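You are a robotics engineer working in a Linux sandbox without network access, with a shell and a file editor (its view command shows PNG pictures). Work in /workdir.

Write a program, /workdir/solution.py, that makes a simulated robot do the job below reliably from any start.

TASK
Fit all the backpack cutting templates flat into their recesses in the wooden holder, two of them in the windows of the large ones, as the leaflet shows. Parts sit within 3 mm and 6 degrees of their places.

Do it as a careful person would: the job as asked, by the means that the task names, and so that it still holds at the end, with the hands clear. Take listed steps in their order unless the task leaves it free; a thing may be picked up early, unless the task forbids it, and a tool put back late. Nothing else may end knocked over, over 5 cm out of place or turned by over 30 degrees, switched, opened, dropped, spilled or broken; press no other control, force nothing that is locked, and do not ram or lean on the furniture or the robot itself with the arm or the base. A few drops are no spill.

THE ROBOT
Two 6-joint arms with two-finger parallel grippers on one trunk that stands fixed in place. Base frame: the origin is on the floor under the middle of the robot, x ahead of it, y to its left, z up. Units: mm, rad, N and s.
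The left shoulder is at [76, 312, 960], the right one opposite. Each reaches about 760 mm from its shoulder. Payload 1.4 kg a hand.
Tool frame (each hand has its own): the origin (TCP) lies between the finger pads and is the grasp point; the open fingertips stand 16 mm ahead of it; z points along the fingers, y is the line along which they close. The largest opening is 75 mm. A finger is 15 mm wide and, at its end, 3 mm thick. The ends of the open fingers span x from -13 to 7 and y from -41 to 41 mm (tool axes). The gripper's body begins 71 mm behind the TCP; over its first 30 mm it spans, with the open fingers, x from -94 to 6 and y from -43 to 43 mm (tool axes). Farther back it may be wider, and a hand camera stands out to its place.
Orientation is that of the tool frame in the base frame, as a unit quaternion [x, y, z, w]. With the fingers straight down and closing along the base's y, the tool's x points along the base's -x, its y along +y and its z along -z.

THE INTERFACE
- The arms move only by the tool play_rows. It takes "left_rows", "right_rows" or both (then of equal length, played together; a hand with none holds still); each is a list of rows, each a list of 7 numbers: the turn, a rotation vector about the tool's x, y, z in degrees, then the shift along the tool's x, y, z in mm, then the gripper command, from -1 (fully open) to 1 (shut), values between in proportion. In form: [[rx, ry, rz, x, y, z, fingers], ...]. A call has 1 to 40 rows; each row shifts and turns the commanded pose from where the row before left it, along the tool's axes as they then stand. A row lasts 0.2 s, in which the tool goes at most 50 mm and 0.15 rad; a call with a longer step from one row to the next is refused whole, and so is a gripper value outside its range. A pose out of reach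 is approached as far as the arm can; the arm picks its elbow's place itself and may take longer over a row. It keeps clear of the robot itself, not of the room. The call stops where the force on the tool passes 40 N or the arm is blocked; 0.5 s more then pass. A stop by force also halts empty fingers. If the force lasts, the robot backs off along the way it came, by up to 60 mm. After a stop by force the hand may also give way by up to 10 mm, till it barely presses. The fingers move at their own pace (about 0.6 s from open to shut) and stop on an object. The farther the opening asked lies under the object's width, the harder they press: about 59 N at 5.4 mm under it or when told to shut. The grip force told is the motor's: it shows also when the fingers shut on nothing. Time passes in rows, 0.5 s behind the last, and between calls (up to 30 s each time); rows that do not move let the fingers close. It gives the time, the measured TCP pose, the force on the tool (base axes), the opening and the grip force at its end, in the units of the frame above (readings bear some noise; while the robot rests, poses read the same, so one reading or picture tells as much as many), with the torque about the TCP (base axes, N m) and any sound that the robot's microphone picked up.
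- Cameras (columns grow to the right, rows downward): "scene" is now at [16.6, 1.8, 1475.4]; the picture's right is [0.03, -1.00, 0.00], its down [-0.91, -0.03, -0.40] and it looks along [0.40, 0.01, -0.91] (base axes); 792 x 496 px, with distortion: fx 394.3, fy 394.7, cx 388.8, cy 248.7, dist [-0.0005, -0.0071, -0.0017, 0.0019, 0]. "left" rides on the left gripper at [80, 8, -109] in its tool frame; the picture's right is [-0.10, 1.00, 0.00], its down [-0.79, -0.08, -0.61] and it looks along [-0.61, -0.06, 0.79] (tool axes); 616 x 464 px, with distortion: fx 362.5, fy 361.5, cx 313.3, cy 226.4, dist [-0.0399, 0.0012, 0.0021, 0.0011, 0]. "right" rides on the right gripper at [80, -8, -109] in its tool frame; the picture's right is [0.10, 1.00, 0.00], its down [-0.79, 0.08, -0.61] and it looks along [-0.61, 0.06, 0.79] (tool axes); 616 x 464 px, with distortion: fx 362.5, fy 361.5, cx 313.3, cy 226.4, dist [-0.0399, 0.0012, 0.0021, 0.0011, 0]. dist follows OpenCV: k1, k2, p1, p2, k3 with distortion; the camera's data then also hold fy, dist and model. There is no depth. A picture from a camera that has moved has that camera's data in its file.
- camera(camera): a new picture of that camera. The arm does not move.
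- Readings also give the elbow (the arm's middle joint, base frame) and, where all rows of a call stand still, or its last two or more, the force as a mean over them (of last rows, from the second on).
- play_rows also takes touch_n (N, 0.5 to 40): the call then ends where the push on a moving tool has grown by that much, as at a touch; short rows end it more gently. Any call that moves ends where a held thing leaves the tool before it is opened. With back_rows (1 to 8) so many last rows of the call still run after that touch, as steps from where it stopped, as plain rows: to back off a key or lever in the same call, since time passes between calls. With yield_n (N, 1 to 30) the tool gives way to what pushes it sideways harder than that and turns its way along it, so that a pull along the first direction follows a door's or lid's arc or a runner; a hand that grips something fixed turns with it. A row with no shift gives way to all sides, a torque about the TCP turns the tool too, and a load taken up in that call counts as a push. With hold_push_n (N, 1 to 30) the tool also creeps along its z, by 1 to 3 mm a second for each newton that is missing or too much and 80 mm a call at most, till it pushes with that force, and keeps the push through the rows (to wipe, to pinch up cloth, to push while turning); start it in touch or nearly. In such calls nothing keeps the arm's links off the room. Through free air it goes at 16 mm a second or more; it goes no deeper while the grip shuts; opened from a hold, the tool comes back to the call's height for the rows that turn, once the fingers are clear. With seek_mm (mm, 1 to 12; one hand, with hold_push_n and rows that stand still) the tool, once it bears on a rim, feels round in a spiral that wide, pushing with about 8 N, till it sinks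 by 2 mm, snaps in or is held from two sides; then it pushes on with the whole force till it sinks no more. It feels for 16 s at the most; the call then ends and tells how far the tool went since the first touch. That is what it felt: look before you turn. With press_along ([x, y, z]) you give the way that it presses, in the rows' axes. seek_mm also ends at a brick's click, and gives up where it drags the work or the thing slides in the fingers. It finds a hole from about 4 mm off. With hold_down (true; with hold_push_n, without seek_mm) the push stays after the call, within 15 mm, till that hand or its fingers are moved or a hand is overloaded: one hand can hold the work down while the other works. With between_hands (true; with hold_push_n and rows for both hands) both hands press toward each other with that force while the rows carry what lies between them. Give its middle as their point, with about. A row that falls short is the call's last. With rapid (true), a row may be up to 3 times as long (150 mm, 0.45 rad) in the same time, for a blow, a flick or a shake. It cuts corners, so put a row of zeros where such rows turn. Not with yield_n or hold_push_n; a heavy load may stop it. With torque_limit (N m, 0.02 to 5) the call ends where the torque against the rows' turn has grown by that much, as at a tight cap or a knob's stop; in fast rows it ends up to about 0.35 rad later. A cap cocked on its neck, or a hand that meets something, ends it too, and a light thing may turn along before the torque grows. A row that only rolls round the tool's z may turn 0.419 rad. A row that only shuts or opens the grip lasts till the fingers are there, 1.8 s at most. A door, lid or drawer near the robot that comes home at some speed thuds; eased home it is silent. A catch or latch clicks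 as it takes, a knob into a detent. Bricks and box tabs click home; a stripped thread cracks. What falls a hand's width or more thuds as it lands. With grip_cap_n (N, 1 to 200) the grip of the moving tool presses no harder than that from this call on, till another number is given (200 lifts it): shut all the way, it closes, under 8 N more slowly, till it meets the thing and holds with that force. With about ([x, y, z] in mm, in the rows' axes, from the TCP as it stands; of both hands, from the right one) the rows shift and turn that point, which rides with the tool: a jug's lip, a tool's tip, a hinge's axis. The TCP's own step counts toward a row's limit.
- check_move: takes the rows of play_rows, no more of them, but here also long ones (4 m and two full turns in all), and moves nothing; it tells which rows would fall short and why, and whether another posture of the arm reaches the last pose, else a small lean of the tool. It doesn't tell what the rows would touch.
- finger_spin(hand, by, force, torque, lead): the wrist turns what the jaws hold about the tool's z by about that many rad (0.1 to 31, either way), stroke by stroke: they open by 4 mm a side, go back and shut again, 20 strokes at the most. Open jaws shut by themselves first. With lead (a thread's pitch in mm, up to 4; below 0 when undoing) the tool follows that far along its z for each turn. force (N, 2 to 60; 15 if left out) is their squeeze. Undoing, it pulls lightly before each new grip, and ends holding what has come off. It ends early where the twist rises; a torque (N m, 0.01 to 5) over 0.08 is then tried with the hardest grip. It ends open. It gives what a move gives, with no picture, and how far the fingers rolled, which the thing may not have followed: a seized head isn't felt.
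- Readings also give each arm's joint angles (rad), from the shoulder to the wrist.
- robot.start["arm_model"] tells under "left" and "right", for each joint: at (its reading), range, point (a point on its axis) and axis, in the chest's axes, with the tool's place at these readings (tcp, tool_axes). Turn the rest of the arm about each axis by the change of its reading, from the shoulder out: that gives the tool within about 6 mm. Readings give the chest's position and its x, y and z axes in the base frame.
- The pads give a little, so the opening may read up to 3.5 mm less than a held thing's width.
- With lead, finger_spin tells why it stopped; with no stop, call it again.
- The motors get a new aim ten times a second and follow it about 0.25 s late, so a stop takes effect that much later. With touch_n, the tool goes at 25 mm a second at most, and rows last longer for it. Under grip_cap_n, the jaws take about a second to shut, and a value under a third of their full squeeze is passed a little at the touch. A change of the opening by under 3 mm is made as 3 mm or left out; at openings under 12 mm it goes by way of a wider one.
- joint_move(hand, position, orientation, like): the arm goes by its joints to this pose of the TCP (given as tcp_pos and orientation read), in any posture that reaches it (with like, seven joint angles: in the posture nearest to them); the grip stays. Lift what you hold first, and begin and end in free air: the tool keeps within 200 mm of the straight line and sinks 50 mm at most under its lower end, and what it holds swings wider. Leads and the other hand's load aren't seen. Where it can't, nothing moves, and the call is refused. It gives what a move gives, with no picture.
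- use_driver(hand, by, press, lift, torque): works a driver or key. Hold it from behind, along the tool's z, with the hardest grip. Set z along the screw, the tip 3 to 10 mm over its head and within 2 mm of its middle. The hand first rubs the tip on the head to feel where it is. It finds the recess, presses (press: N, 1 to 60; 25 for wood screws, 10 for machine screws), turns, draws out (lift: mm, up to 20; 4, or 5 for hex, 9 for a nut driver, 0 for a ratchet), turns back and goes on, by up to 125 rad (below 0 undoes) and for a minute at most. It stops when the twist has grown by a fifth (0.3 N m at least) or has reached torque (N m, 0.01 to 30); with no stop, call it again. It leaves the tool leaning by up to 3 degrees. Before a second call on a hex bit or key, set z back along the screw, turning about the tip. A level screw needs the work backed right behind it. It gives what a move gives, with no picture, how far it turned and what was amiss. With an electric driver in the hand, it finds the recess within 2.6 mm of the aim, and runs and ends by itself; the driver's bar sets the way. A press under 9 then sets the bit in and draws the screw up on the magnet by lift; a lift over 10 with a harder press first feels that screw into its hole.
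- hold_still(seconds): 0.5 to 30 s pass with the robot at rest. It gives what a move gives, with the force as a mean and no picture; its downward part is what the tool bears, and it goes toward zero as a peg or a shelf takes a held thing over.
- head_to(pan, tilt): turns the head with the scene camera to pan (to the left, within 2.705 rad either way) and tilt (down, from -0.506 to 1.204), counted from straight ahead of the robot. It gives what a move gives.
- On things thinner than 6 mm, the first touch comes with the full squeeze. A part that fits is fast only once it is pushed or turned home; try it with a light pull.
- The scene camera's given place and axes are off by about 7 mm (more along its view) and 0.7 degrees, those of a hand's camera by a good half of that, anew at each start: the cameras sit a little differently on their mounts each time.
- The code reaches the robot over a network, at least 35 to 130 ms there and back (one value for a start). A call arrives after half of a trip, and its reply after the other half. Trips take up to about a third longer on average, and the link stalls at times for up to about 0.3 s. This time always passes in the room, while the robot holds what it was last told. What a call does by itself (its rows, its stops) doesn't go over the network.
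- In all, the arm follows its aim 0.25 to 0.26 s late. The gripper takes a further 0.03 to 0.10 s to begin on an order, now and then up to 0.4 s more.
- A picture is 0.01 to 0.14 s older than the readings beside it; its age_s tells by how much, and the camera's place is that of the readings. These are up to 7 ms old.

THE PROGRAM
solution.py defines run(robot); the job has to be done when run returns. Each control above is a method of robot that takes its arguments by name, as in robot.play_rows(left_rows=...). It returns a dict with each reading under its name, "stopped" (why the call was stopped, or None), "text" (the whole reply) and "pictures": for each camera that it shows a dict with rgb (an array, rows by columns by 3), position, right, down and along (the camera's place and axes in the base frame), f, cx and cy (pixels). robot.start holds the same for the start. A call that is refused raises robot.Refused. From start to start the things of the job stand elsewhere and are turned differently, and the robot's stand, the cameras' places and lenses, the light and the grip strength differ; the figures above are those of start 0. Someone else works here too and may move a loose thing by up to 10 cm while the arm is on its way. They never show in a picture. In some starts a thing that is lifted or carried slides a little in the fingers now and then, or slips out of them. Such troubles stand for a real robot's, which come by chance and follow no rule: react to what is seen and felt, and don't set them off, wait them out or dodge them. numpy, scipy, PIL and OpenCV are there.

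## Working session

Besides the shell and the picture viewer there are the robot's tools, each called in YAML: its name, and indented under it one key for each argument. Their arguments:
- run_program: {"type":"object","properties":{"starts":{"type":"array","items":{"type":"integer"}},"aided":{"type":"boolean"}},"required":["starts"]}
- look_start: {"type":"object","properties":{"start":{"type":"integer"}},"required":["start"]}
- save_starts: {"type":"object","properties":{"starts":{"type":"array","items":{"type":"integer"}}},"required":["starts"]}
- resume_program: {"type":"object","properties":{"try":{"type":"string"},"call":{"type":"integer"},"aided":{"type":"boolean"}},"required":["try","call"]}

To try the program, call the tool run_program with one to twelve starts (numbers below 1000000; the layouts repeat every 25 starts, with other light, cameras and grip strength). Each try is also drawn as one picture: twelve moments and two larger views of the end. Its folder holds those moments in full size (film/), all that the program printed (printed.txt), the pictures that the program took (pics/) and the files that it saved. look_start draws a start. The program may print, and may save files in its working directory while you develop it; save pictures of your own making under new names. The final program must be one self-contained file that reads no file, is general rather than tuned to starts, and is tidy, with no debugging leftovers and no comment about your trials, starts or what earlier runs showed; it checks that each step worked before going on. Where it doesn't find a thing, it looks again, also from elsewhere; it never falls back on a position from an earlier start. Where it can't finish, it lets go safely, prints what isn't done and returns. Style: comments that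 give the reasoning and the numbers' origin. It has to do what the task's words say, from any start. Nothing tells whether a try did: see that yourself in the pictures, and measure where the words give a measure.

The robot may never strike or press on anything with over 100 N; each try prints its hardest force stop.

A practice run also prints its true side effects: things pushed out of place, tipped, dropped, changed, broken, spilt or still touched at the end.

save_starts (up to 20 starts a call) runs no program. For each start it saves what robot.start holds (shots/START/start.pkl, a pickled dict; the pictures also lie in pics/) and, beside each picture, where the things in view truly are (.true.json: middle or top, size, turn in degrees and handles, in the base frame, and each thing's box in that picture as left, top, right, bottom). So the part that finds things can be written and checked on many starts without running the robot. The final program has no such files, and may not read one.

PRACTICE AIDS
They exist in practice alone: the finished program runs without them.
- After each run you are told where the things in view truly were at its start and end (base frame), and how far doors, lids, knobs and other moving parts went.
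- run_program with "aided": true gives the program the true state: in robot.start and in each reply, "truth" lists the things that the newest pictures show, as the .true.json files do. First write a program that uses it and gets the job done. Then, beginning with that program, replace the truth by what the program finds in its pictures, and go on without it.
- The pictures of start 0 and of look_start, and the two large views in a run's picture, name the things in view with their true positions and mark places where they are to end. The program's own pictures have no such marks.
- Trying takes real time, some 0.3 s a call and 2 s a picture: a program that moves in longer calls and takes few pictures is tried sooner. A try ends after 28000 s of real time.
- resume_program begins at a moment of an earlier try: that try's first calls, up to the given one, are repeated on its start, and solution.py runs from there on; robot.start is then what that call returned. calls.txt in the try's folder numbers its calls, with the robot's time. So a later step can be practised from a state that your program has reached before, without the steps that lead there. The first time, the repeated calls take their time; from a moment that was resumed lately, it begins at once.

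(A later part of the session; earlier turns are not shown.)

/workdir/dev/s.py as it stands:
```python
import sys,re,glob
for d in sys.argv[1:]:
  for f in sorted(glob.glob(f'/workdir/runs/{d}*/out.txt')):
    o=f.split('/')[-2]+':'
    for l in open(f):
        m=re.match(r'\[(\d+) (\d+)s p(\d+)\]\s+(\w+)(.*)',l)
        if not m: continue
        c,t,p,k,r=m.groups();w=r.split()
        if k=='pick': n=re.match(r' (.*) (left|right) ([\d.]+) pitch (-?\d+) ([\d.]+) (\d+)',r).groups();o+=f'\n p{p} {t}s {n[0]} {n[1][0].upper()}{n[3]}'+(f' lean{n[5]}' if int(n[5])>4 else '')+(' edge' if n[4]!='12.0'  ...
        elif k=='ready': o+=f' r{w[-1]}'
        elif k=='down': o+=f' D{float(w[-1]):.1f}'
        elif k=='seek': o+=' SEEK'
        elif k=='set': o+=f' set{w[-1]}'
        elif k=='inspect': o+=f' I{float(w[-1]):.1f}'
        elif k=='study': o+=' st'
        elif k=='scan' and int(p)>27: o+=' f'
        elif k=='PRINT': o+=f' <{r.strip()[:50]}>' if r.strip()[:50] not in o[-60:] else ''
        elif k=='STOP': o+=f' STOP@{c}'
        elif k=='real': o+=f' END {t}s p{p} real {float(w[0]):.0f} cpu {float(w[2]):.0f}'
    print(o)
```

run_program:
  starts: [115,116,117,118,119,120,121,122,123,124,133,134]
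  aided: true

```text
start 115: the program ran to its end; ended at 1022 s after 426 calls; force stops 0; side effects: none; picture: runs/035_start115/film.png
truly, at the start (base frame, mm): back panel template middle [514.0, 142.0, 780.0], turned 90.0 degrees; front panel template middle [514.0, -322.0, 780.0], turned -96.0 degrees; left gusset template middle [519.0, -408.0, 780.0], turned 90.0 degrees; right gusset template middle [335.0, 27.0, 762.0], turned 174.0 degrees; left strap template middle [599.0, 332.0, 762.0], turned -103.0 degrees; right strap template middle [513.0, -485.0, 780.0], turned -69.0 degrees; bag floor template middle [400.0, 245.0, 780.0], turned 90.0 degrees; side pocket template middle [400.0, -315.0, 780.0], turned 0.0 degrees; handle template middle [388.0, 157.0, 780.0], turned -140.0 degrees; front pocket template middle [400.0, -390.0, 780.0], turned 180.0 degrees; lash patch template middle [409.0, -489.0, 780.0], turned 177.0 degrees
truly, at the end (base frame, mm): back panel template middle [508.0, -43.0, 792.0], turned -90.0 degrees; front panel template middle [508.0, -138.0, 792.0], turned -90.0 degrees; left gusset template middle [508.0, 24.0, 792.0], turned -90.0 degrees; right gusset template middle [507.0, -206.0, 792.0], turned -90.0 degrees; left strap template middle [508.0, 64.0, 792.0], turned -90.0 degrees; right strap template middle [506.0, -244.0, 792.0], turned -90.0 degrees; bag floor template middle [425.0, -90.0, 792.0], turned -90.0 degrees; side pocket template middle [425.0, 15.0, 792.0], turned -90.0 degrees; handle template middle [425.0, -201.0, 792.0], turned -91.0 degrees; front pocket template middle [490.0, -138.0, 792.0], turned -90.0 degrees; lash patch template middle [529.0, -43.0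, 792.0], turned 179.0 degrees
back panel: the right arm was stopped: stopped in row 6 (right hand): the held thing left the tool; the commanded pose is now the measured one
handle: it does not lie flat in its recess
All templates are in place.

start 116: the program ran to its end; ended at 1038 s after 401 calls; force stops 0; side effects: none; picture: runs/035_start116/film.png
truly, at the start (base frame, mm): back panel template middle [514.0, 242.0, 780.0], turned 90.0 degrees; front panel template middle [514.0, -222.0, 780.0], turned -96.0 degrees; left gusset template middle [519.0, -308.0, 780.0], turned 90.0 degrees; right gusset template middle [517.0, 328.0, 780.0], turned -85.0 degrees; left strap template middle [550.0, 422.0, 776.0], turned 167.0 degrees; right strap template middle [515.0, -368.0, 780.0], turned 90.0 degrees; bag floor template middle [400.0, 345.0, 780.0], turned 90.0 degrees; side pocket template middle [400.0, -215.0, 780.0], turned 0.0 degrees; handle template middle [374.0, 253.0, 780.0], turned 117.0 degrees; front pocket template middle [364.0, -281.0, 780.0], turned -104.0 degrees; lash patch template middle [361.0, -372.0, 780.0], turned -13.0 degrees
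truly, at the end (base frame, mm): back panel template middle [508.0, 58.0, 792.0], turned -90.0 degrees; front panel template middle [508.0, -38.0, 792.0], turned -90.0 degrees; left gusset template middle [507.0, 124.0, 792.0], turned -90.0 degrees; right gusset template middle [506.0, -105.0, 792.0], turned -89.0 degrees; left strap template middle [507.0, 164.0, 792.0], turned -89.0 degrees; right strap template middle [506.0, -144.0, 792.0], turned -90.0 degrees; bag floor template middle [425.0, 9.0, 792.0], turned -90.0 degrees; side pocket template middle [425.0, 115.0, 792.0], turned -90.0 degrees; handle template middle [425.0, -100.0, 792.0], turned -90.0 degrees; front pocket template middle [488.0, -39.0, 792.0], turned -90.0 degrees; lash patch template middle [529.0, 58.0, 792.0], turned 89.0 degrees
All templates are in place.

start 117: the program ran to its end; ended at 1044 s after 416 calls; force stops 0; side effects: none; picture: runs/035_start117/film.png
truly, at the start (base frame, mm): back panel template middle [564.0, 192.0, 780.0], turned 90.0 degrees; front panel template middle [564.0, -272.0, 780.0], turned -96.0 degrees; left gusset template middle [547.0, -356.0, 780.0], turned -78.0 degrees; right gusset template middle [567.0, 278.0, 780.0], turned -85.0 degrees; left strap template middle [645.0, 378.0, 762.0], turned 24.0 degrees; right strap template middle [542.0, -467.0, 762.0], turned 91.0 degrees; bag floor template middle [463.0, 305.0, 780.0], turned -13.0 degrees; side pocket template middle [450.0, -265.0, 780.0], turned 0.0 degrees; handle template middle [444.0, 226.0, 780.0], turned 54.0 degrees; front pocket template middle [450.0, -340.0, 780.0], turned 180.0 degrees; lash patch template middle [415.0, -412.0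, 780.0], turned 18.0 degrees
truly, at the end (base frame, mm): back panel template middle [558.0, 8.0, 792.0], turned -90.0 degrees; front panel template middle [558.0, -89.0, 792.0], turned -90.0 degrees; left gusset template middle [557.0, 74.0, 792.0], turned -90.0 degrees; right gusset template middle [557.0, -156.0, 792.0], turned -90.0 degrees; left strap template middle [557.0, 114.0, 792.0], turned -90.0 degrees; right strap template middle [556.0, -194.0, 792.0], turned -90.0 degrees; bag floor template middle [474.0, -40.0, 792.0], turned -90.0 degrees; side pocket template middle [475.0, 64.0, 792.0], turned -90.0 degrees; handle template middle [474.0, -150.0, 792.0], turned -90.0 degrees; front pocket template middle [539.0, -88.0, 792.0], turned -89.0 degrees; lash patch template middle [579.0, 7.0, 792.0], turned 91.0 degrees
All templates are in place.

start 118: the program ran to its end; ended at 1276 s after 479 calls; force stops 0; side effects: none; picture: runs/035_start118/film.png
truly, at the start (base frame, mm): back panel template middle [564.0, 242.0, 780.0], turned 90.0 degrees; front panel template middle [564.0, -222.0, 780.0], turned -96.0 degrees; left gusset template middle [569.0, -308.0, 780.0], turned 90.0 degrees; right gusset template middle [567.0, 328.0, 780.0], turned -85.0 degrees; left strap template middle [524.0, 465.0, 762.0], turned 70.0 degrees; right strap template middle [573.0, -380.0, 780.0], turned -98.0 degrees; bag floor template middle [450.0, 345.0, 780.0], turned 90.0 degrees; side pocket template middle [450.0, -215.0, 780.0], turned 0.0 degrees; handle template middle [431.0, 218.0, 780.0], turned -171.0 degrees; front pocket template middle [418.0, -286.0, 780.0], turned -14.0 degrees; lash patch template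 middle [382.0, -341.0, 760.0], turned -73.0 degrees
truly, at the end (base frame, mm): back panel template middle [558.0, 58.0, 792.0], turned -90.0 degrees; front panel template middle [558.0, -39.0, 792.0], turned -90.0 degrees; left gusset template middle [557.0, 124.0, 792.0], turned -90.0 degrees; right gusset template middle [557.0, -105.0, 792.0], turned -90.0 degrees; left strap template middle [557.0, 164.0, 792.0], turned -89.0 degrees; right strap template middle [556.0, -144.0, 792.0], turned -90.0 degrees; bag floor template middle [474.0, 10.0, 792.0], turned -90.0 degrees; side pocket template middle [475.0, 114.0, 792.0], turned -90.0 degrees; handle template middle [474.0, -100.0, 792.0], turned 90.0 degrees; front pocket template middle [538.0, -38.0, 792.0], turned -89.0 degrees; lash patch template middle [579.0, 59.0, 792.0], turned 0.0 degrees
right gusset: it lies otherwise than thought
right strap: it does not lie flat in its recess
All templates are in place.

start 119: the program ran to its end; ended at 1193 s after 440 calls; force stops 0; side effects: none; picture: runs/035_start119/film.png
truly, at the start (base frame, mm): back panel template middle [514.0, 292.0, 780.0], turned 90.0 degrees; front panel template middle [514.0, -172.0, 780.0], turned -96.0 degrees; left gusset template middle [519.0, -258.0, 780.0], turned 90.0 degrees; right gusset template middle [517.0, 378.0, 780.0], turned -85.0 degrees; left strap template middle [409.0, 496.0, 762.0], turned -126.0 degrees; right strap template middle [515.0, -318.0, 780.0], turned 90.0 degrees; bag floor template middle [395.0, 380.0, 780.0], turned 141.0 degrees; side pocket template middle [400.0, -165.0, 780.0], turned 0.0 degrees; handle template middle [406.0, 305.0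, 780.0], turned -10.0 degrees; front pocket template middle [414.0, -226.0, 780.0], turned 170.0 degrees; lash patch template middle [416.0, -366.0, 760.0], turned -168.0 degrees; template holder middle [482.0, 60.0, 777.0], turned -90.0 degrees; grey project board middle [468.0, 60.0, 759.0], turned -90.0 degrees; leaflet middle [681.0, 25.0, 883.0], turned -90.0 degrees
truly, at the end (base frame, mm): back panel template middle [508.0, 108.0, 792.0], turned -90.0 degrees; front panel template middle [508.0, 12.0, 792.0], turned -90.0 degrees; left gusset template middle [508.0, 174.0, 792.0], turned -90.0 degrees; right gusset template middle [507.0, -55.0, 792.0], turned -89.0 degrees; left strap template middle [507.0, 214.0, 792.0], turned -89.0 degrees; right strap template middle [506.0, -94.0, 792.0], turned -90.0 degrees; bag floor template middle [424.0, 60.0, 792.0], turned -90.0 degrees; side pocket template middle [425.0, 164.0, 792.0], turned -90.0 degrees; handle template middle [424.0, -51.0, 792.0], turned -90.0 degrees; front pocket template middle [489.0, 12.0, 792.0], turned -90.0 degrees; lash patch template middle [529.0, 108.0, 792.0], turned 90.0 degrees
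left strap: it lies otherwise than thought
All templates are in place.

start 120: the program ran to its end; ended at 1135 s after 429 calls; force stops 0; side effects: none; picture: runs/035_start120/film.png
truly, at the start (base frame, mm): back panel template middle [514.0, 242.0, 780.0], turned 90.0 degrees; front panel template middle [514.0, -222.0, 780.0], turned -96.0 degrees; left gusset template middle [519.0, -308.0, 780.0], turned 90.0 degrees; right gusset template middle [517.0, 328.0, 780.0], turned -85.0 degrees; left strap template middle [527.0, 442.0, 762.0], turned -58.0 degrees; right strap template middle [519.0, -388.0, 780.0], turned 13.0 degrees; bag floor template middle [400.0, 345.0, 780.0], turned 90.0 degrees; side pocket template middle [347.0, -186.0, 773.0], turned -50.0 degrees; handle template middle [330.0, 234.0, 759.0], turned -95.0 degrees; front pocket template middle [364.0, -268.0, 780.0], turned -49.0 degrees; lash patch template middle [365.0, -388.0, 780.0], turned 82.0 degrees; template holder middle [482.0, 10.0, 777.0], turned -90.0 degrees; grey project board middle [468.0, 10.0, 759.0], turned -90.0 degrees
truly, at the end (base frame, mm): back panel template middle [508.0, 58.0, 792.0], turned -90.0 degrees; front panel template middle [507.0, -38.0, 792.0], turned -90.0 degrees; left gusset template middle [508.0, 125.0, 792.0], turned -90.0 degrees; right gusset template middle [507.0, -105.0, 792.0], turned -89.0 degrees; left strap template middle [507.0, 164.0, 792.0], turned -90.0 degrees; right strap template middle [506.0, -144.0, 792.0], turned -90.0 degrees; bag floor template middle [424.0, 10.0, 792.0], turned -90.0 degrees; side pocket template middle [425.0, 115.0, 792.0], turned -90.0 degrees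; handle template middle [424.0, -100.0, 792.0], turned 90.0 degrees; front pocket template middle [488.0, -38.0, 792.0], turned -90.0 degrees; lash patch template middle [529.0, 57.0, 792.0], turned 90.0 degrees
front pocket: it lies otherwise than thought
All templates are in place.

start 121: the program ran to its end; ended at 997 s after 387 calls; force stops 0; side effects: none; picture: runs/035_start121/film.png
truly, at the start (base frame, mm): back panel template middle [514.0, 292.0, 780.0], turned 90.0 degrees; front panel template middle [514.0, -172.0, 780.0], turned -96.0 degrees; left gusset template middle [519.0, -258.0, 780.0], turned 90.0 degrees; right gusset template middle [505.0, 380.0, 780.0], turned 100.0 degrees; left strap template middle [491.0, 492.0, 773.0], turned -170.0 degrees; right strap template middle [489.0, -312.0, 780.0], turned 96.0 degrees; bag floor template middle [400.0, 395.0, 780.0], turned 90.0 degrees; side pocket template middle [396.0, -174.0, 780.0], turned 126.0 degrees; handle template middle [335.0, 314.0, 762.0], turned 87.0 degrees; front pocket template middle [400.0, -240.0, 780.0], turned 180.0 degrees; lash patch template middle [402.0, -312.0, 780.0], turned -60.0 degrees
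truly, at the end (base frame, mm): back panel template middle [508.0, 108.0, 792.0], turned -90.0 degrees; front panel template middle [508.0, 12.0, 792.0], turned -90.0 degrees; left gusset template middle [508.0, 174.0, 792.0], turned -90.0 degrees; right gusset template middle [506.0, -55.0, 792.0], turned -90.0 degrees; left strap template middle [507.0, 214.0, 792.0], turned -90.0 degrees; right strap template middle [506.0, -94.0, 792.0], turned -89.0 degrees; bag floor template middle [424.0, 60.0, 792.0], turned -90.0 degrees; side pocket template middle [425.0, 165.0, 792.0], turned -90.0 degrees; handle template middle [424.0, -50.0, 792.0], turned -90.0 degrees; front pocket template middle [488.0, 11.0, 792.0], turned -89.0 degrees; lash patch template middle [528.0, 109.0, 792.0], turned 0.0 degrees
All templates are in place.

start 122: the program ran to its end; ended at 1118 s after 403 calls; force stops 0; side effects: none; picture: runs/035_start122/film.png
truly, at the start (base frame, mm): back panel template middle [464.0, 92.0, 780.0], turned 90.0 degrees; front panel template middle [464.0, -372.0, 780.0], turned -96.0 degrees; left gusset template middle [469.0, -458.0, 780.0], turned 90.0 degrees; right gusset template middle [513.0, 210.0, 780.0], turned -62.0 degrees; left strap template middle [332.0, 313.0, 756.0], turned -82.0 degrees; right strap template middle [465.0, -518.0, 780.0], turned 90.0 degrees; bag floor template middle [350.0, 195.0, 780.0], turned 90.0 degrees; side pocket template middle [350.0, -365.0, 780.0], turned 0.0 degrees; handle template middle [356.0, 105.0, 780.0], turned -10.0 degrees; front pocket template middle [350.0, -440.0, 780.0], turned 180.0 degrees; lash patch template middle [372.0, -553.0, 770.0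], turned 179.0 degrees
truly, at the end (base frame, mm): back panel template middle [458.0, -92.0, 792.0], turned -90.0 degrees; front panel template middle [458.0, -188.0, 792.0], turned -90.0 degrees; left gusset template middle [458.0, -26.0, 792.0], turned -90.0 degrees; right gusset template middle [457.0, -255.0, 792.0], turned -90.0 degrees; left strap template middle [457.0, 14.0, 792.0], turned -89.0 degrees; right strap template middle [456.0, -294.0, 792.0], turned -90.0 degrees; bag floor template middle [374.0, -140.0, 792.0], turned -90.0 degrees; side pocket template middle [375.0, -35.0, 792.0], turned -90.0 degrees; handle template middle [374.0, -251.0, 792.0], turned 90.0 degrees; front pocket template middle [438.0, -188.0, 792.0], turned -90.0 degrees; lash patch template middle [480.0, -91.0, 792.0], turned -90.0 degrees
All templates are in place.

start 123: the program ran to its end; ended at 1118 s after 414 calls; force stops 0; side effects: none; picture: runs/035_start123/film.png
truly, at the start (base frame, mm): back panel template middle [514.0, 292.0, 780.0], turned 90.0 degrees; front panel template middle [514.0, -172.0, 780.0], turned -96.0 degrees; left gusset template middle [519.0, -258.0, 780.0], turned 90.0 degrees; right gusset template middle [517.0, 378.0, 780.0], turned -85.0 degrees; left strap template middle [537.0, 508.0, 762.0], turned 131.0 degrees; right strap template middle [515.0, -318.0, 780.0], turned 90.0 degrees; bag floor template middle [369.0, 402.0, 780.0], turned 122.0 degrees; side pocket template middle [400.0, -165.0, 780.0], turned 0.0 degrees; handle template middle [360.0, 267.0, 780.0], turned -72.0 degrees; front pocket template middle [400.0, -240.0, 780.0], turned 180.0 degrees; lash patch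 template middle [340.0, -343.0, 767.0], turned -26.0 degrees; template holder middle [482.0, 60.0, 777.0], turned -90.0 degrees; grey project board middle [468.0, 60.0, 759.0], turned -90.0 degrees
truly, at the end (base frame, mm): back panel template middle [509.0, 108.0, 792.0], turned -90.0 degrees; front panel template middle [508.0, 12.0, 792.0], turned -90.0 degrees; left gusset template middle [508.0, 174.0, 792.0], turned -90.0 degrees; right gusset template middle [507.0, -55.0, 792.0], turned -89.0 degrees; left strap template middle [507.0, 214.0, 792.0], turned -89.0 degrees; right strap template middle [507.0, -94.0, 792.0], turned -90.0 degrees; bag floor template middle [424.0, 60.0, 792.0], turned -90.0 degrees; side pocket template middle [425.0, 165.0, 792.0], turned -90.0 degrees; handle template middle [424.0, -51.0, 792.0], turned 90.0 degrees; front pocket template middle [488.0, 12.0, 792.0], turned -89.0 degrees; lash patch template middle [529.0, 108.0, 792.0], turned -89.0 degrees
All templates are in place.

start 124: the program ran to its end; ended at 1084 s after 398 calls; force stops 0; side effects: none; picture: runs/035_start124/film.png
truly, at the start (base frame, mm): back panel template middle [514.0, 242.0, 780.0], turned 90.0 degrees; front panel template middle [514.0, -222.0, 780.0], turned -96.0 degrees; left gusset template middle [519.0, -308.0, 780.0], turned 90.0 degrees; right gusset template middle [517.0, 328.0, 780.0], turned -85.0 degrees; left strap template middle [525.0, 471.0, 762.0], turned 145.0 degrees; right strap template middle [515.0, -368.0, 780.0], turned 90.0 degrees; bag floor template middle [400.0, 345.0, 780.0], turned 90.0 degrees; side pocket template middle [384.0, -213.0, 780.0], turned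 -7.0 degrees; handle template middle [367.0, 244.0, 780.0], turned 139.0 degrees; front pocket template middle [333.0, -279.0, 762.0], turned -89.0 degrees; lash patch template middle [394.0, -425.0, 760.0], turned 173.0 degrees
truly, at the end (base frame, mm): back panel template middle [508.0, 58.0, 792.0], turned -90.0 degrees; front panel template middle [507.0, -38.0, 792.0], turned -90.0 degrees; left gusset template middle [508.0, 125.0, 792.0], turned -90.0 degrees; right gusset template middle [506.0, -105.0, 792.0], turned -89.0 degrees; left strap template middle [507.0, 164.0, 792.0], turned -89.0 degrees; right strap template middle [506.0, -144.0, 792.0], turned -90.0 degrees; bag floor template middle [424.0, 9.0, 792.0], turned -90.0 degrees; side pocket template middle [425.0, 115.0, 792.0], turned -90.0 degrees; handle template middle [424.0, -100.0, 792.0], turned -90.0 degrees; front pocket template middle [489.0, -38.0, 792.0], turned -90.0 degrees; lash patch template middle [530.0, 58.0, 792.0], turned -90.0 degrees
All templates are in place.

start 133: the program ran to its end; ended at 1299 s after 484 calls; force stops 0; side effects: none; picture: runs/035_start133/film.png
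truly, at the start (base frame, mm): back panel template middle [514.0, 142.0, 780.0], turned 90.0 degrees; front panel template middle [514.0, -322.0, 780.0], turned -96.0 degrees; left gusset template middle [519.0, -408.0, 780.0], turned 90.0 degrees; right gusset template middle [517.0, 228.0, 780.0], turned -85.0 degrees; left strap template middle [546.0, 370.0, 762.0], turned -136.0 degrees; right strap template middle [515.0, -468.0, 780.0], turned 90.0 degrees; bag floor template middle [400.0, 245.0, 780.0], turned 90.0 degrees; side pocket template middle [400.0, -315.0, 780.0], turned 0.0 degrees; handle template middle [339.0, 92.0, 759.0], turned -91.0 degrees; front pocket template middle [400.0, -390.0, 780.0], turned 180.0 degrees; lash patch template middle [359.0, -480.0, 780.0], turned -13.0 degrees
truly, at the end (base frame, mm): back panel template middle [508.0, -42.0, 792.0], turned -90.0 degrees; front panel template middle [508.0, -138.0, 792.0], turned -90.0 degrees; left gusset template middle [508.0, 24.0, 792.0], turned -90.0 degrees; right gusset template middle [507.0, -206.0, 792.0], turned -90.0 degrees; left strap template middle [507.0, 64.0, 792.0], turned -89.0 degrees; right strap template middle [506.0, -244.0, 792.0], turned -90.0 degrees; bag floor template middle [424.0, -90.0, 792.0], turned -90.0 degrees; side pocket template middle [425.0, 14.0, 792.0], turned -90.0 degrees; handle template middle [424.0, -201.0, 792.0], turned -90.0 degrees; front pocket template middle [488.0, -139.0, 792.0], turned -89.0 degrees; lash patch template middle [529.0, -42.0, 792.0], turned 0.0 degrees
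handle: the fingers missed it
All templates are in place.

start 134: the program ran to its end; ended at 1450 s after 522 calls; force stops 0; side effects: none; picture: runs/035_start134/film.png
truly, at the start (base frame, mm): back panel template middle [614.0, 142.0, 780.0], turned 90.0 degrees; front panel template middle [614.0, -322.0, 780.0], turned -96.0 degrees; left gusset template middle [460.0, -407.0, 780.0], turned -3.0 degrees; right gusset template middle [617.0, 228.0, 780.0], turned -85.0 degrees; left strap template middle [487.0, 349.0, 771.0], turned 161.0 degrees; right strap template middle [630.0, -481.0, 780.0], turned 24.0 degrees; bag floor template middle [500.0, 245.0, 780.0], turned 90.0 degrees; side pocket template middle [446.0, -199.0, 773.0], turned -61.0 degrees; handle template middle [435.0, 149.0, 765.0], turned 109.0 degrees; front pocket template middle [524.0, -360.0, 780.0], turned -85.0 degrees; lash patch template middle [442.0, -478.0, 767.0], turned -57.0 degrees
truly, at the end (base frame, mm): back panel template middle [608.0, -42.0, 792.0], turned -90.0 degrees; front panel template middle [608.0, -139.0, 792.0], turned -90.0 degrees; left gusset template middle [608.0, 24.0, 792.0], turned -90.0 degrees; right gusset template middle [607.0, -205.0, 792.0], turned -90.0 degrees; left strap template middle [608.0, 64.0, 792.0], turned -90.0 degrees; right strap template middle [606.0, -244.0, 792.0], turned -90.0 degrees; bag floor template middle [524.0, -91.0, 792.0], turned -90.0 degrees; side pocket template middle [525.0, 14.0, 792.0], turned -90.0 degrees; handle template middle [525.0, -200.0, 792.0], turned 91.0 degrees; front pocket template middle [589.0, -139.0, 792.0], turned -90.0 degrees; lash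 patch template middle [629.0, -43.0, 792.0], turned 90.0 degrees
right gusset: it lies otherwise than thought
left strap: it does not lie flat in its recess
All templates are in place.
```

```bash
cd /workdir; for s in 115 118 134; do echo == $s; grep -n -B16 -A8 "does not lie flat" runs/035_start$s/out.txt | grep -v "poise\|holder 0" | cut -c1-250; done; echo; grep -n -B14 -A12 "fingers missed" runs/035_start133/out.txt | cut -c1-230
```

```text
== 115
312-[294 720s p88]   read [ 1.68  1.57  3.48 -0.25  0.13  0.56]
313-[295 720s p89]   held [0.58, 0.6] [-0.03 -0.08  0.43 -0.13  0.41 -0.81] 11.2
315-[295 720s p89]   down [-0.9   1.24  3.54  0.25  0.59 -1.35] 3.5
317-[297 725s p89]   read [ 1.45  0.6   4.97 -0.03 -0.09  0.21]
318-[298 725s p90]   held [0.54, 0.64] [-0.83 -0.23  0.15 -0.8   3.13 -1.24] 11.2
320-[298 725s p90]   down [ 1.49  0.34  0.94 -0.83  3.09 -0.5 ] 0.9
323-[305 737s p92]   inspect handle 2 0.52 0.77 marks 0.78 [-0.14 -0.77  0.56  0.23  0.05  0.91] [-1.04  0.33  2.93  1.52  3.05  0.6 ] true ([424.0, -201.0, 794.0], -90.0, 4) 4.79
326-[309 749s p94]   inspect handle 4 0.59 0.75 marks 0.82 [-0.82 -0.42  1.62  0.14  0.52  1.3 ] [-0.96  0.05  2.78  0.64  3.08  0.39] true ([424.0, -201.0, 794.0], -90.0, 4) 4.66
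327-[309 749s p94] 
328:[309 749s p94] PRINT handle: it does not lie flat in its recess
329-[309 749s p94]   cost 0.5
330-[309 749s p94] pick handle right 0 pitch 0 12.0 3
331-[312 758s p95]   again 0.62 [-0.66  0.91  0.05 -0.35 -2.01 -0.97] 0.71 [-0.48  0.96 -0.26 -0.61 -2.48 -1.07]
332-[314 763s p95]   settle [ 0.33 -0.4   0.36  0.26 -0.07  0.15] 0.0
333-[315 764s p95]   grip [ 0.33 -0.4   0.36  0.26 -0.07  0.15] 11.0
334-[317 767s p96]   held [0.45, 0.5] [-0.11  0.1  -0.25  0.05 -0.32  1.79] 11.0
336-[320 770s p97]   held [0.44, 0.51] [ 0.    0.04 -0.13 -0.1   0.24  0.22] 11.0
== 118
307-[305 890s p89]   read [ 3.04 -0.33  3.12  0.05  0.12  0.08]
308-[306 890s p90]   held [0.76, 0.76] [-0.13  0.36 -0.09 -0.1  -0.02 -0.3 ] 11.2
310-[306 890s p90]   down [ 0.34 -1.05  3.48  0.03 -0.17 -0.36] 3.5
312-[308 894s p90]   read [ 3.23  0.33  4.31  0.23  0.12 -0.08]
313-[309 894s p91]   held [0.67, 0.71] [ 0.   -0.36  0.24 -0.05  0.07 -0.87] 11.2
315-[309 894s p91]   down [-0.03 -1.16  1.17 -0.11 -0.13 -0.75] 1.2
318-[316 907s p93]   inspect right strap 2 0.48 0.78 marks 0.84 [-1.44 -0.14  0.92 -0.11 -0.5  -2.85] [ 0.16 -3.16  2.48 -3.81 -3.98 -0.02] true ([554.0, -144.0, 795.0], -90.0, 5) 6.97
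321-[320 919s p95]   inspect right strap 4 0.47 0.78 marks 0.82 [-1.16 -0.35  1.31 -0.86 -0.83 -2.47] [ 0.17 -3.15  2.4  -3.73 -3.92  0.  ] true ([554.0, -144.0, 795.0], -90.0, 5) 6.8
322-[320 919s p95] 
323:[320 919s p95] PRINT right strap: it does not lie flat in its recess
324-[320 919s p95]   cost 2.3
325-[320 919s p95] pick right strap right 0 pitch -15 12.0 5
326-[323 924s p96]   again 0.82 [-0.11  1.05  0.86  0.05  1.17 -0.44] 0 False
327-[325 928s p96]   settle [ 1.16  0.5   1.52 -0.14  0.13  0.2 ] 0.0
328-[326 930s p96]   MOVED play_rows right strap template [ 553. -145.  795.] -90.0 4 -> [ 556. -144.  793.] -90.0 3
329-[326 930s p96]   grip [ 1.16  0.5   1.52 -0.14  0.13  0.2 ] 11.2
330-[328 932s p97]   held [0.72, 0.76] [-2.32  0.92 -2.33  0.58  1.   -0.32] 11.2
== 134
352-[313 970s p95]   down [ 1.7   0.06  4.5  -0.34 -0.09  0.57] 4.5
354-[315 977s p95]   read [ 0.68 -1.54  2.27  0.1  -0.07  0.08]
355-[316 977s p96]   held [0.36, 0.39] [-0.16 -0.01  0.14 -0.1  -0.39  1.01] 11.2
357-[316 977s p96]   down [ 0.29 -0.96  4.79 -0.11 -0.51  0.72] 4.8
358-[318 980s p96]   MOVED play_rows left strap template [603.  66. 798.] -91.0 1 -> [604.  64. 795.] -91.0 5
361-[323 991s p98]   inspect left strap 2 0.44 0.65 marks 0.68 [-0.28 -0.01  0.51 -0.5   0.19 -2.44] [-0.18 -2.13  2.05 -3.65  4.45 -0.96] true ([605.0, 64.0, 795.0], -91.0, 5) 6.51
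364-[327 999s p100]   inspect left strap 4 0.34 0.58 marks 0.63 [-0.23 -0.17  0.51 -0.68  0.25 -2.45] [-0.18 -2.14  1.98 -3.67  4.42 -0.98] true ([605.0, 64.0, 795.0], -91.0, 5) 6.46
365-[327 999s p100] 
366:[327 999s p100] PRINT left strap: it does not lie flat in its recess
367-[327 999s p100]   cost 6.7
368-[327 999s p100] pick left strap left 0 pitch 38 12.0 6
369-[330 1007s p101]   again 0.37 [ 1.69  1.33  1.59 -0.35 -1.92 -0.01] 0.37 [ 3.91  7.78 -0.76  3.46 -4.26  2.31]
370-[332 1014s p101]   settle [ 1.65  0.36  0.17  0.05  0.23 -0.06] 0.0
371-[333 1016s p101]   grip [ 1.65  0.36  0.17  0.05  0.23 -0.06] 11.2
372-[335 1018s p102]   held [0.58, 0.61] [ 0.26  1.02  0.5   0.57 -0.16  0.14] 11.2
374-[338 1024s p103]   held [0.57, 0.57] [-0.42 -0.46  0.35 -0.18  0.21 -0.09] 11.2

332-[301 813s p96]   study handle 0.22 (array([572.42, 119.45, 771.71]), 54)
333-[301 813s p96]   agree 0.22 0.2 54 52
334-[303 825s p97]   study handle 0.36 (array([509.86,  99.33, 795.63]), 141)
335-[303 825s p97]   agree 0.22 0.2 54 52
336-[305 836s p98]   study handle 0.36 (array([490.21,  88.99, 787.24]), 68)
337-[305 836s p98]   agree 0.36 0.3 68 59
338-[305 836s p98]   cost 8.5
339-[305 836s p98] pick handle left 0 pitch 82 12.0 63
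340-[308 853s p99]   again 0.39 [  0.52   1.49  -3.7  -11.67   0.53  -1.57] 0.3 [  9.46  14.67  -0.97 166.54 -11.17   0.3 ]
341-[310 862s p99]   settle [-1.05  0.61  1.68  0.1  -0.24  0.1 ] 0.0
342-[311 864s p99]   settle [-1.11  1.69 -1.27 -0.3  -0.11  0.02] [0.09 0.33 0.   0.06 0.24 0.  ]
343-[312 865s p99]   settle [-0.76  0.29 -0.32 -0.15 -0.07  0.06] [0.05 0.27 0.24 0.1  0.23 0.12]
344-[313 867s p99]   grip [-0.76  0.29 -0.32 -0.15 -0.07  0.06] 0.0
345-[316 872s p99] 
346:[316 872s p99] PRINT handle: the fingers missed it
347-[318 875s p100]   study handle 0.3 (array([477.58,  84.72, 798.92]), 102)
348-[320 882s p101]   study handle 0.19 (array([462.03,  98.86, 778.25]), 28)
349-[320 882s p101]   agree 0.3 0.0 103 105
350-[322 889s p102]   scan handle 0.18 (73, array([440.,  96., 787.]))
351-[324 897s p103]   scan handle 0.25 (76, array([612.,  73., 776.]))
352-[326 905s p104]   study handle 0.2 (array([581.11,  54.98, 757.22]), 61)
353-[328 911s p105]   study handle 0.25 (array([627.1 ,  78.13, 776.77]), 92)
354-[328 911s p105]   agree 0.19 0.02 61 64
355-[331 927s p106]   scan handle 0.3 (101, array([352.,  85., 766.]))
356-[334 942s p107]   study handle 0.32 (array([345.14,  91.72, 770.17]), 130)
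357-[336 950s p108]   study handle 0.44 (array([348.17,  89.32, 760.37]), 92)
358-[336 950s p108]   agree 0.44 0.32 91 92
```

```bash
cd /workdir; python dev/s.py 035 | cut -c1-200; grep -h MOVED runs/035*/out.txt | wc -l
```

```text
035_start115:
 p23 223s front panel R0: D0.3 I0.7
 p29 268s back panel L-15: set0
 p32 322s back panel R0: STOP@100 <back panel: the right arm was stopped: stopped in > st
 p35 357s back panel R0: D0.3 I0.7
 p41 395s lash patch R-15: D0.7 I0.2
 p47 439s front pocket R0: D-0.5 I0.4
 p53 479s left gusset R-7: D1.1 I0.7
 p59 524s right gusset R0: D-0.1 I0.5
 p65 562s left strap L23: D5.6 D7.4 D5.5 D5.9 D6.3 D5.0 D0.9 I0.6
 p77 635s right strap R0: D3.2 D1.6 D1.2 I0.6
 p85 688s handle R23: D3.5 D0.9 I4.8 I4.7 <handle: it does not lie flat in its recess>
 p94 749s handle R0: D2.6 D4.6 D0.5 I0.2
 p102 796s side pocket R0: D-1.4 I0.7
 p108 836s bag floor L-15: D1.2 I0.7 I0.7 I0.7 I0.4 I0.6 I0.4 I0.6 I0.2 I0.6 I0.5 I0.6 I0.7 <All templates are in place.> END 1022s p136 real 2227 cpu 253
035_start116: st st st
 p29 274s front panel R23: D2.7 D2.9 D0.5 I0.7
 p37 332s back panel L0: D0.3 I0.7
 p43 384s lash patch R30: D0.2 I0.1
 p49 431s front pocket R0: D0.0 I0.5
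 p55 473s left gusset R0: set0
 p58 511s left gusset L0: D0.6 I0.6
 p64 559s right gusset L30: D0.0 I0.5
 p70 601s left strap L-7 lean18: D0.0 I0.8
 p76 659s right strap R0: D3.2 D2.3 D0.6 I0.8
 p84 717s handle L-7: D4.8 D0.4 I0.5
 p91 773s side pocket R-15: D1.5 D2.5 D2.7 D2.5 D6.6 D-0.1 I0.6
 p102 850s bag floor L0: D0.6 I0.6 I0.8 I0.8 I0.7 I0.5 I0.9 I0.6 I0.7 I0.3 I0.7 I0.6 I0.7 <All templates are in place.> END 1038s p130 real 2189 cpu 261
035_start117:
 p24 222s front panel R23: D0.4 I0.6
 p30 272s back panel L0: set0
 p33 320s back panel L23: D0.6 I0.5
 p39 358s lash patch R30: D-0.2 I0.2
 p45 411s front pocket R-7: D-0.1 I0.3
 p51 450s left gusset R38: set0
 p54 486s left gusset L-7: D0.8 I0.7
 p60 533s right gusset L30: set0
 p63 564s right gusset R0: D-1.0 I0.6
 p69 609s left strap L30: D3.7 D4.1 D0.1 I0.6
 p77 670s right strap R0: D-0.5 I0.6
 p83 719s handle L0: set0
 p86 757s handle R0: D4.9 D-0.1 I0.6
 p93 816s side pocket R-15: D-0.3 I0.6
 p99 860s bag floor L-7: D1.0 I0.7 I0.6 I0.5 I0.7 I0.3 I0.6 I0.6 I0.6 I0.1 I0.6 I0.6 I0.7 <All templates are in place.> END 1044s p127 real 2128 cpu 267
035_start118: st st st st
 p30 351s front panel R30: D0.7 I0.7
 p36 398s back panel L30: set0
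 p39 444s back panel L-7: D0.4 I0.6
 p45 484s lash patch R-82 lean113 edge: set34
 p48 533s lash patch L30: D-0.2 I0.2
 p54 586s front pocket R23: D0.1 I0.5
 p60 633s left gusset R30: set0
 p63 667s left gusset L0: D0.6 I0.6
 p69 718s right gusset L30: <right gusset: it lies otherwise than thought> st
 p71 731s right gusset L30: set0
 p74 763s right gusset R-7: D0.5 I0.6
 p80 809s left strap L23: D0.2 I0.8
 p86 857s right strap R23: D3.5 D1.2 I7.0 I6.8 <right strap: it does not lie flat in its recess>
 p95 919s right strap R-15 lean5: D2.2 D2.0 D1.7 D2.8 D1.7 I0.7
 p105 974s handle L30: D3.7 D4.5 D4.4 D4.7 D-0.3 I0.6
 p115 1041s side pocket R-30: D0.4 I0.6
 p121 1096s bag floor L0: D0.2 I0.7 I0.6 I0.6 I0.6 I0.4 I0.7 I0.8 I0.6 I0.1 I0.6 I0.6 I0.7 <All templates are in place.> END 1276s p149 real 2757 cpu 399
035_start119: st st st st st st
 p32 365s front panel R30: D0.2 I0.6
 p38 416s back panel L0: D0.4 I0.7
 p44 465s lash patch R82 lean111: set27
 p47 520s lash patch L0: D0.4 I0.3
 p53 574s front pocket R-7: D0.6 I0.4
 p59 619s left gusset R0: set0
 p62 654s left gusset L0: D1.2 I0.6
 p68 695s right gusset L30: D0.3 I0.6
 p74 733s left strap L113 lean118: set118
 p77 776s left strap L90 lean118: <left strap: it lies otherwise than thought> st st
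 p80 794s left strap L82 lean92: set28
 p83 832s left strap L0: D3.8 D0.0 I0.7
 p90 875s right strap R0: D3.7 D0.3 I0.6
 p97 928s handle L0: D0.0 I0.7
 p103 974s side pocket L-30: D-0.7 I0.7
 p109 1021s bag floor L0: D1.3 D1.1 I0.7 I0.7 I0.7 I0.6 I0.5 I0.8 I0.8 I0.7 I0.3 I0.5 I0.6 I0.7 <All templates are in place.> END 1193s p138 real 2615 cpu 385
035_start120: st st st st st
 p31 314s front panel R-7: D0.2 I0.6
 p37 359s back panel L0: D0.4 I0.6
 p43 409s lash patch R30: D0.1 I0.1
 p49 461s front pocket R0: <front pocket: it lies otherwise than thought> st
 p51 472s front pocket R0: D0.3 I0.3
 p57 512s left gusset R38: set0
 p60 549s left gusset L0: D0.2 I0.7
 p66 601s right gusset L30: D0.4 I0.5
 p72 645s left strap L0: D4.2 D3.6 D3.6 D3.9 D3.8 D0.6 I0.7
 p83 710s right strap R0: D0.0 I0.6 st st st
 p92 782s handle R82 lean106: set27
 p95 844s handle R0: D2.9 D4.7 D3.4 D3.6 D-0.0 I0.6
 p105 901s side pocket L8 lean49: D0.4 I0.7
 p111 957s bag floor L0: D0.3 I0.8 I0.6 I0.6 I0.6 I0.3 I0.7 I0.8 I0.6 I0.2 I0.7 I0.6 I0.7 <All templates are in place.> END 1135s p139 real 2362 cpu 323
035_start121: st st
 p28 274s front panel R30: D3.9 D0.2 I0.6
 p35 321s back panel L0: D0.2 I0.8
 p41 370s lash patch R0: set0
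 p44 419s lash patch L0: D0.1 I0.3
 p50 473s front pocket R-7: D0.5 I0.4
 p56 520s left gusset R0: set0
 p59 553s left gusset L0: D0.3 I0.7
 p65 595s right gusset L30: D0.6 I0.6
 p71 644s left strap L8: D0.5 I0.6
 p77 685s right strap R0: D-0.7 I0.6
 p83 728s handle L0: D0.7 I0.6
 p89 780s side pocket L30: D-0.0 I0.5
 p95 821s bag floor L0: D0.6 I0.8 I0.7 I0.6 I0.7 I0.5 I0.6 I0.8 I0.8 I0.3 I0.5 I0.6 I0.7 <All templates are in place.> END 997s p123 real 2168 cpu 287
035_start122: st st st st st
 p31 363s front panel R0: D-0.0 I0.7
 p37 410s back panel L-15: D0.5 I0.5
 p43 465s lash patch R30 lean53: D-0.1 I0.3
 p49 518s front pocket R0: D0.0 I0.3
 p55 558s left gusset R0: D1.2 I0.6
 p61 599s right gusset L0: set0
 p64 642s right gusset R0: D1.1 I0.6
 p70 696s left strap L75 lean100: set21
 p73 741s left strap L0: D2.7 D2.7 D-0.1 I0.7
 p81 790s right strap R0: D0.2 I0.7
 p87 838s handle R0: D3.2 D3.6 D3.2 D-0.5 I0.6
 p96 891s side pocket R0: D-0.8 I0.7
 p102 932s bag floor L-7: D0.9 I0.7 I0.8 I0.6 I0.7 I0.4 I0.6 I0.6 I0.5 I0.3 I0.5 I0.8 I0.6 <All templates are in place.> END 1118s p130 real 2412 cpu 341
035_start123: st st
 p28 326s front panel R30: D0.4 I0.6
 p34 372s back panel L0: D0.5 I0.8
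 p40 422s lash patch R0 lean44: set0
 p43 471s lash patch L0: D-0.2 I0.3
 p49 526s front pocket R-7: D-0.0 I0.4
 p55 572s left gusset R0: set0
 p58 608s left gusset L0: D3.0 D-0.7 I0.8
 p65 656s right gusset L30: D0.4 I0.6
 p71 695s left strap L0: D4.4 D3.7 D0.4 I0.8
 p79 753s right strap R0: D3.0 D2.7 D3.0 D2.6 D2.5 D2.5 D3.6 D2.9 D3.1 I0.6
 p93 842s handle L0: D-0.4 I0.8
 p99 889s side pocket L30: D0.7 I0.5
 p105 939s bag floor L0: D0.6 I0.9 I0.7 I0.6 I0.8 I0.6 I0.7 I1.0 I0.9 I0.4 I0.6 I0.6 I0.7 <All templates are in place.> END 1118s p133 real 2381 cpu 331
035_start124: st st st st
 p30 340s front panel R-7: D0.1 I0.6
 p36 380s back panel L0: D0.4 I0.6
 p42 428s lash patch R82 lean114: set26
 p45 480s lash patch L-7: D0.4 I0.2
 p51 530s front pocket R0: D0.5 I0.4
 p57 577s left gusset R0: set0
 p60 609s left gusset L0: D0.3 I0.7
 p66 660s right gusset L30:
 p67 668s right gusset L30: D0.6 I0.5
 p73 706s left strap L0: D3.8 D0.0 I0.8
 p80 758s right strap R0: D-0.3 I0.7
 p86 802s handle L-7: D0.4 I0.6
 p92 854s side pocket R-15: D0.3 I0.5
 p98 904s bag floor L0: D0.6 I0.7 I0.7 I0.6 I0.8 I0.7 I0.4 I0.7 I0.2 I0.7 I0.7 I0.6 I0.8 <All templates are in place.> END 1084s p126 real 2345 cpu 332
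035_start133: st st st st
 p30 315s front panel R0: D-0.0 I0.7
 p36 363s back panel L-15: D0.7 I0.6
 p42 418s lash patch R-15: D0.5 I0.3
 p48 468s front pocket R0: D-0.4 I0.4
 p54 506s left gusset R-15: D1.3 D1.9 D2.0 D2.2 D2.5 D2.4 D1.8 I0.6
 p66 580s right gusset L15: set0
 p69 621s right gusset R0: D-0.0 I0.7
 p75 668s left strap L15: D3.8 D2.5 D4.2 D3.8 D8.2 D5.0 D0.8 I0.8
 p87 739s right strap R0: D3.1 D0.1 I0.6 st st st st
 p98 836s handle L82 lean63: <handle: the fingers missed it> st st f f st st f st st st
 p109 959s handle R68 lean89: set11
 p112 1020s handle R0: D2.0 D0.7 I0.5
 p119 1062s side pocket R0: D3.3 D-1.0 I0.6
 p126 1106s bag floor L-7: D1.7 D1.7 D4.3 D0.5 I0.8 I0.8 I0.6 I0.5 I0.7 I0.4 I0.7 I0.3 I0.8 I0.5 I0.5 I0.6 <All templates are in place.> END 1299s p157 real 2641 cpu 392
035_start134: st st st st st st st st
 p34 403s front panel R30: D0.6 I0.5
 p40 452s back panel L38: set0
 p43 499s back panel R30: D0.7 I0.6
 p49 550s lash patch R38 lean51: D-0.2 I0.2
 p55 603s front pocket R23: D0.4 I0.3
 p61 644s left gusset R0: set0
 p64 680s left gusset R38: D0.3 I0.7
 p70 721s right gusset L30: set7
 p73 764s right gusset R30: <right gusset: it lies otherwise than thought> st
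 p75 796s right gusset R38: D-0.1 I0.7
 p81 851s left strap L0 lean13: set0
 p84 890s left strap L38: D4.7 D4.7 D4.9 D4.9 D4.8 D4.8 D5.1 D4.5 D4.8 I6.5 I6.5 <left strap: it does not lie flat in its recess>
 p100 999s left strap L38 lean6: D0.2 I0.5
 p106 1042s right strap R38: set0
 p109 1083s right strap R-15: D0.2 I0.6
 p115 1126s handle R-22 lean56:
 p116 1133s handle R30: D5.9 D4.9 D0.5 I0.5
 p124 1183s side pocket R-22 lean45: D0.8 I0.7
 p130 1223s bag floor L38: set0
 p133 1270s bag floor R0: D0.2 I0.8 I0.6 I0.7 I0.4 I0.3 I0.7 I0.7 I0.6 I0.2 I0.4 I0.3 I0.6 <All templates are in place.> END 1450s p161 real 3077 cpu 475
62
```

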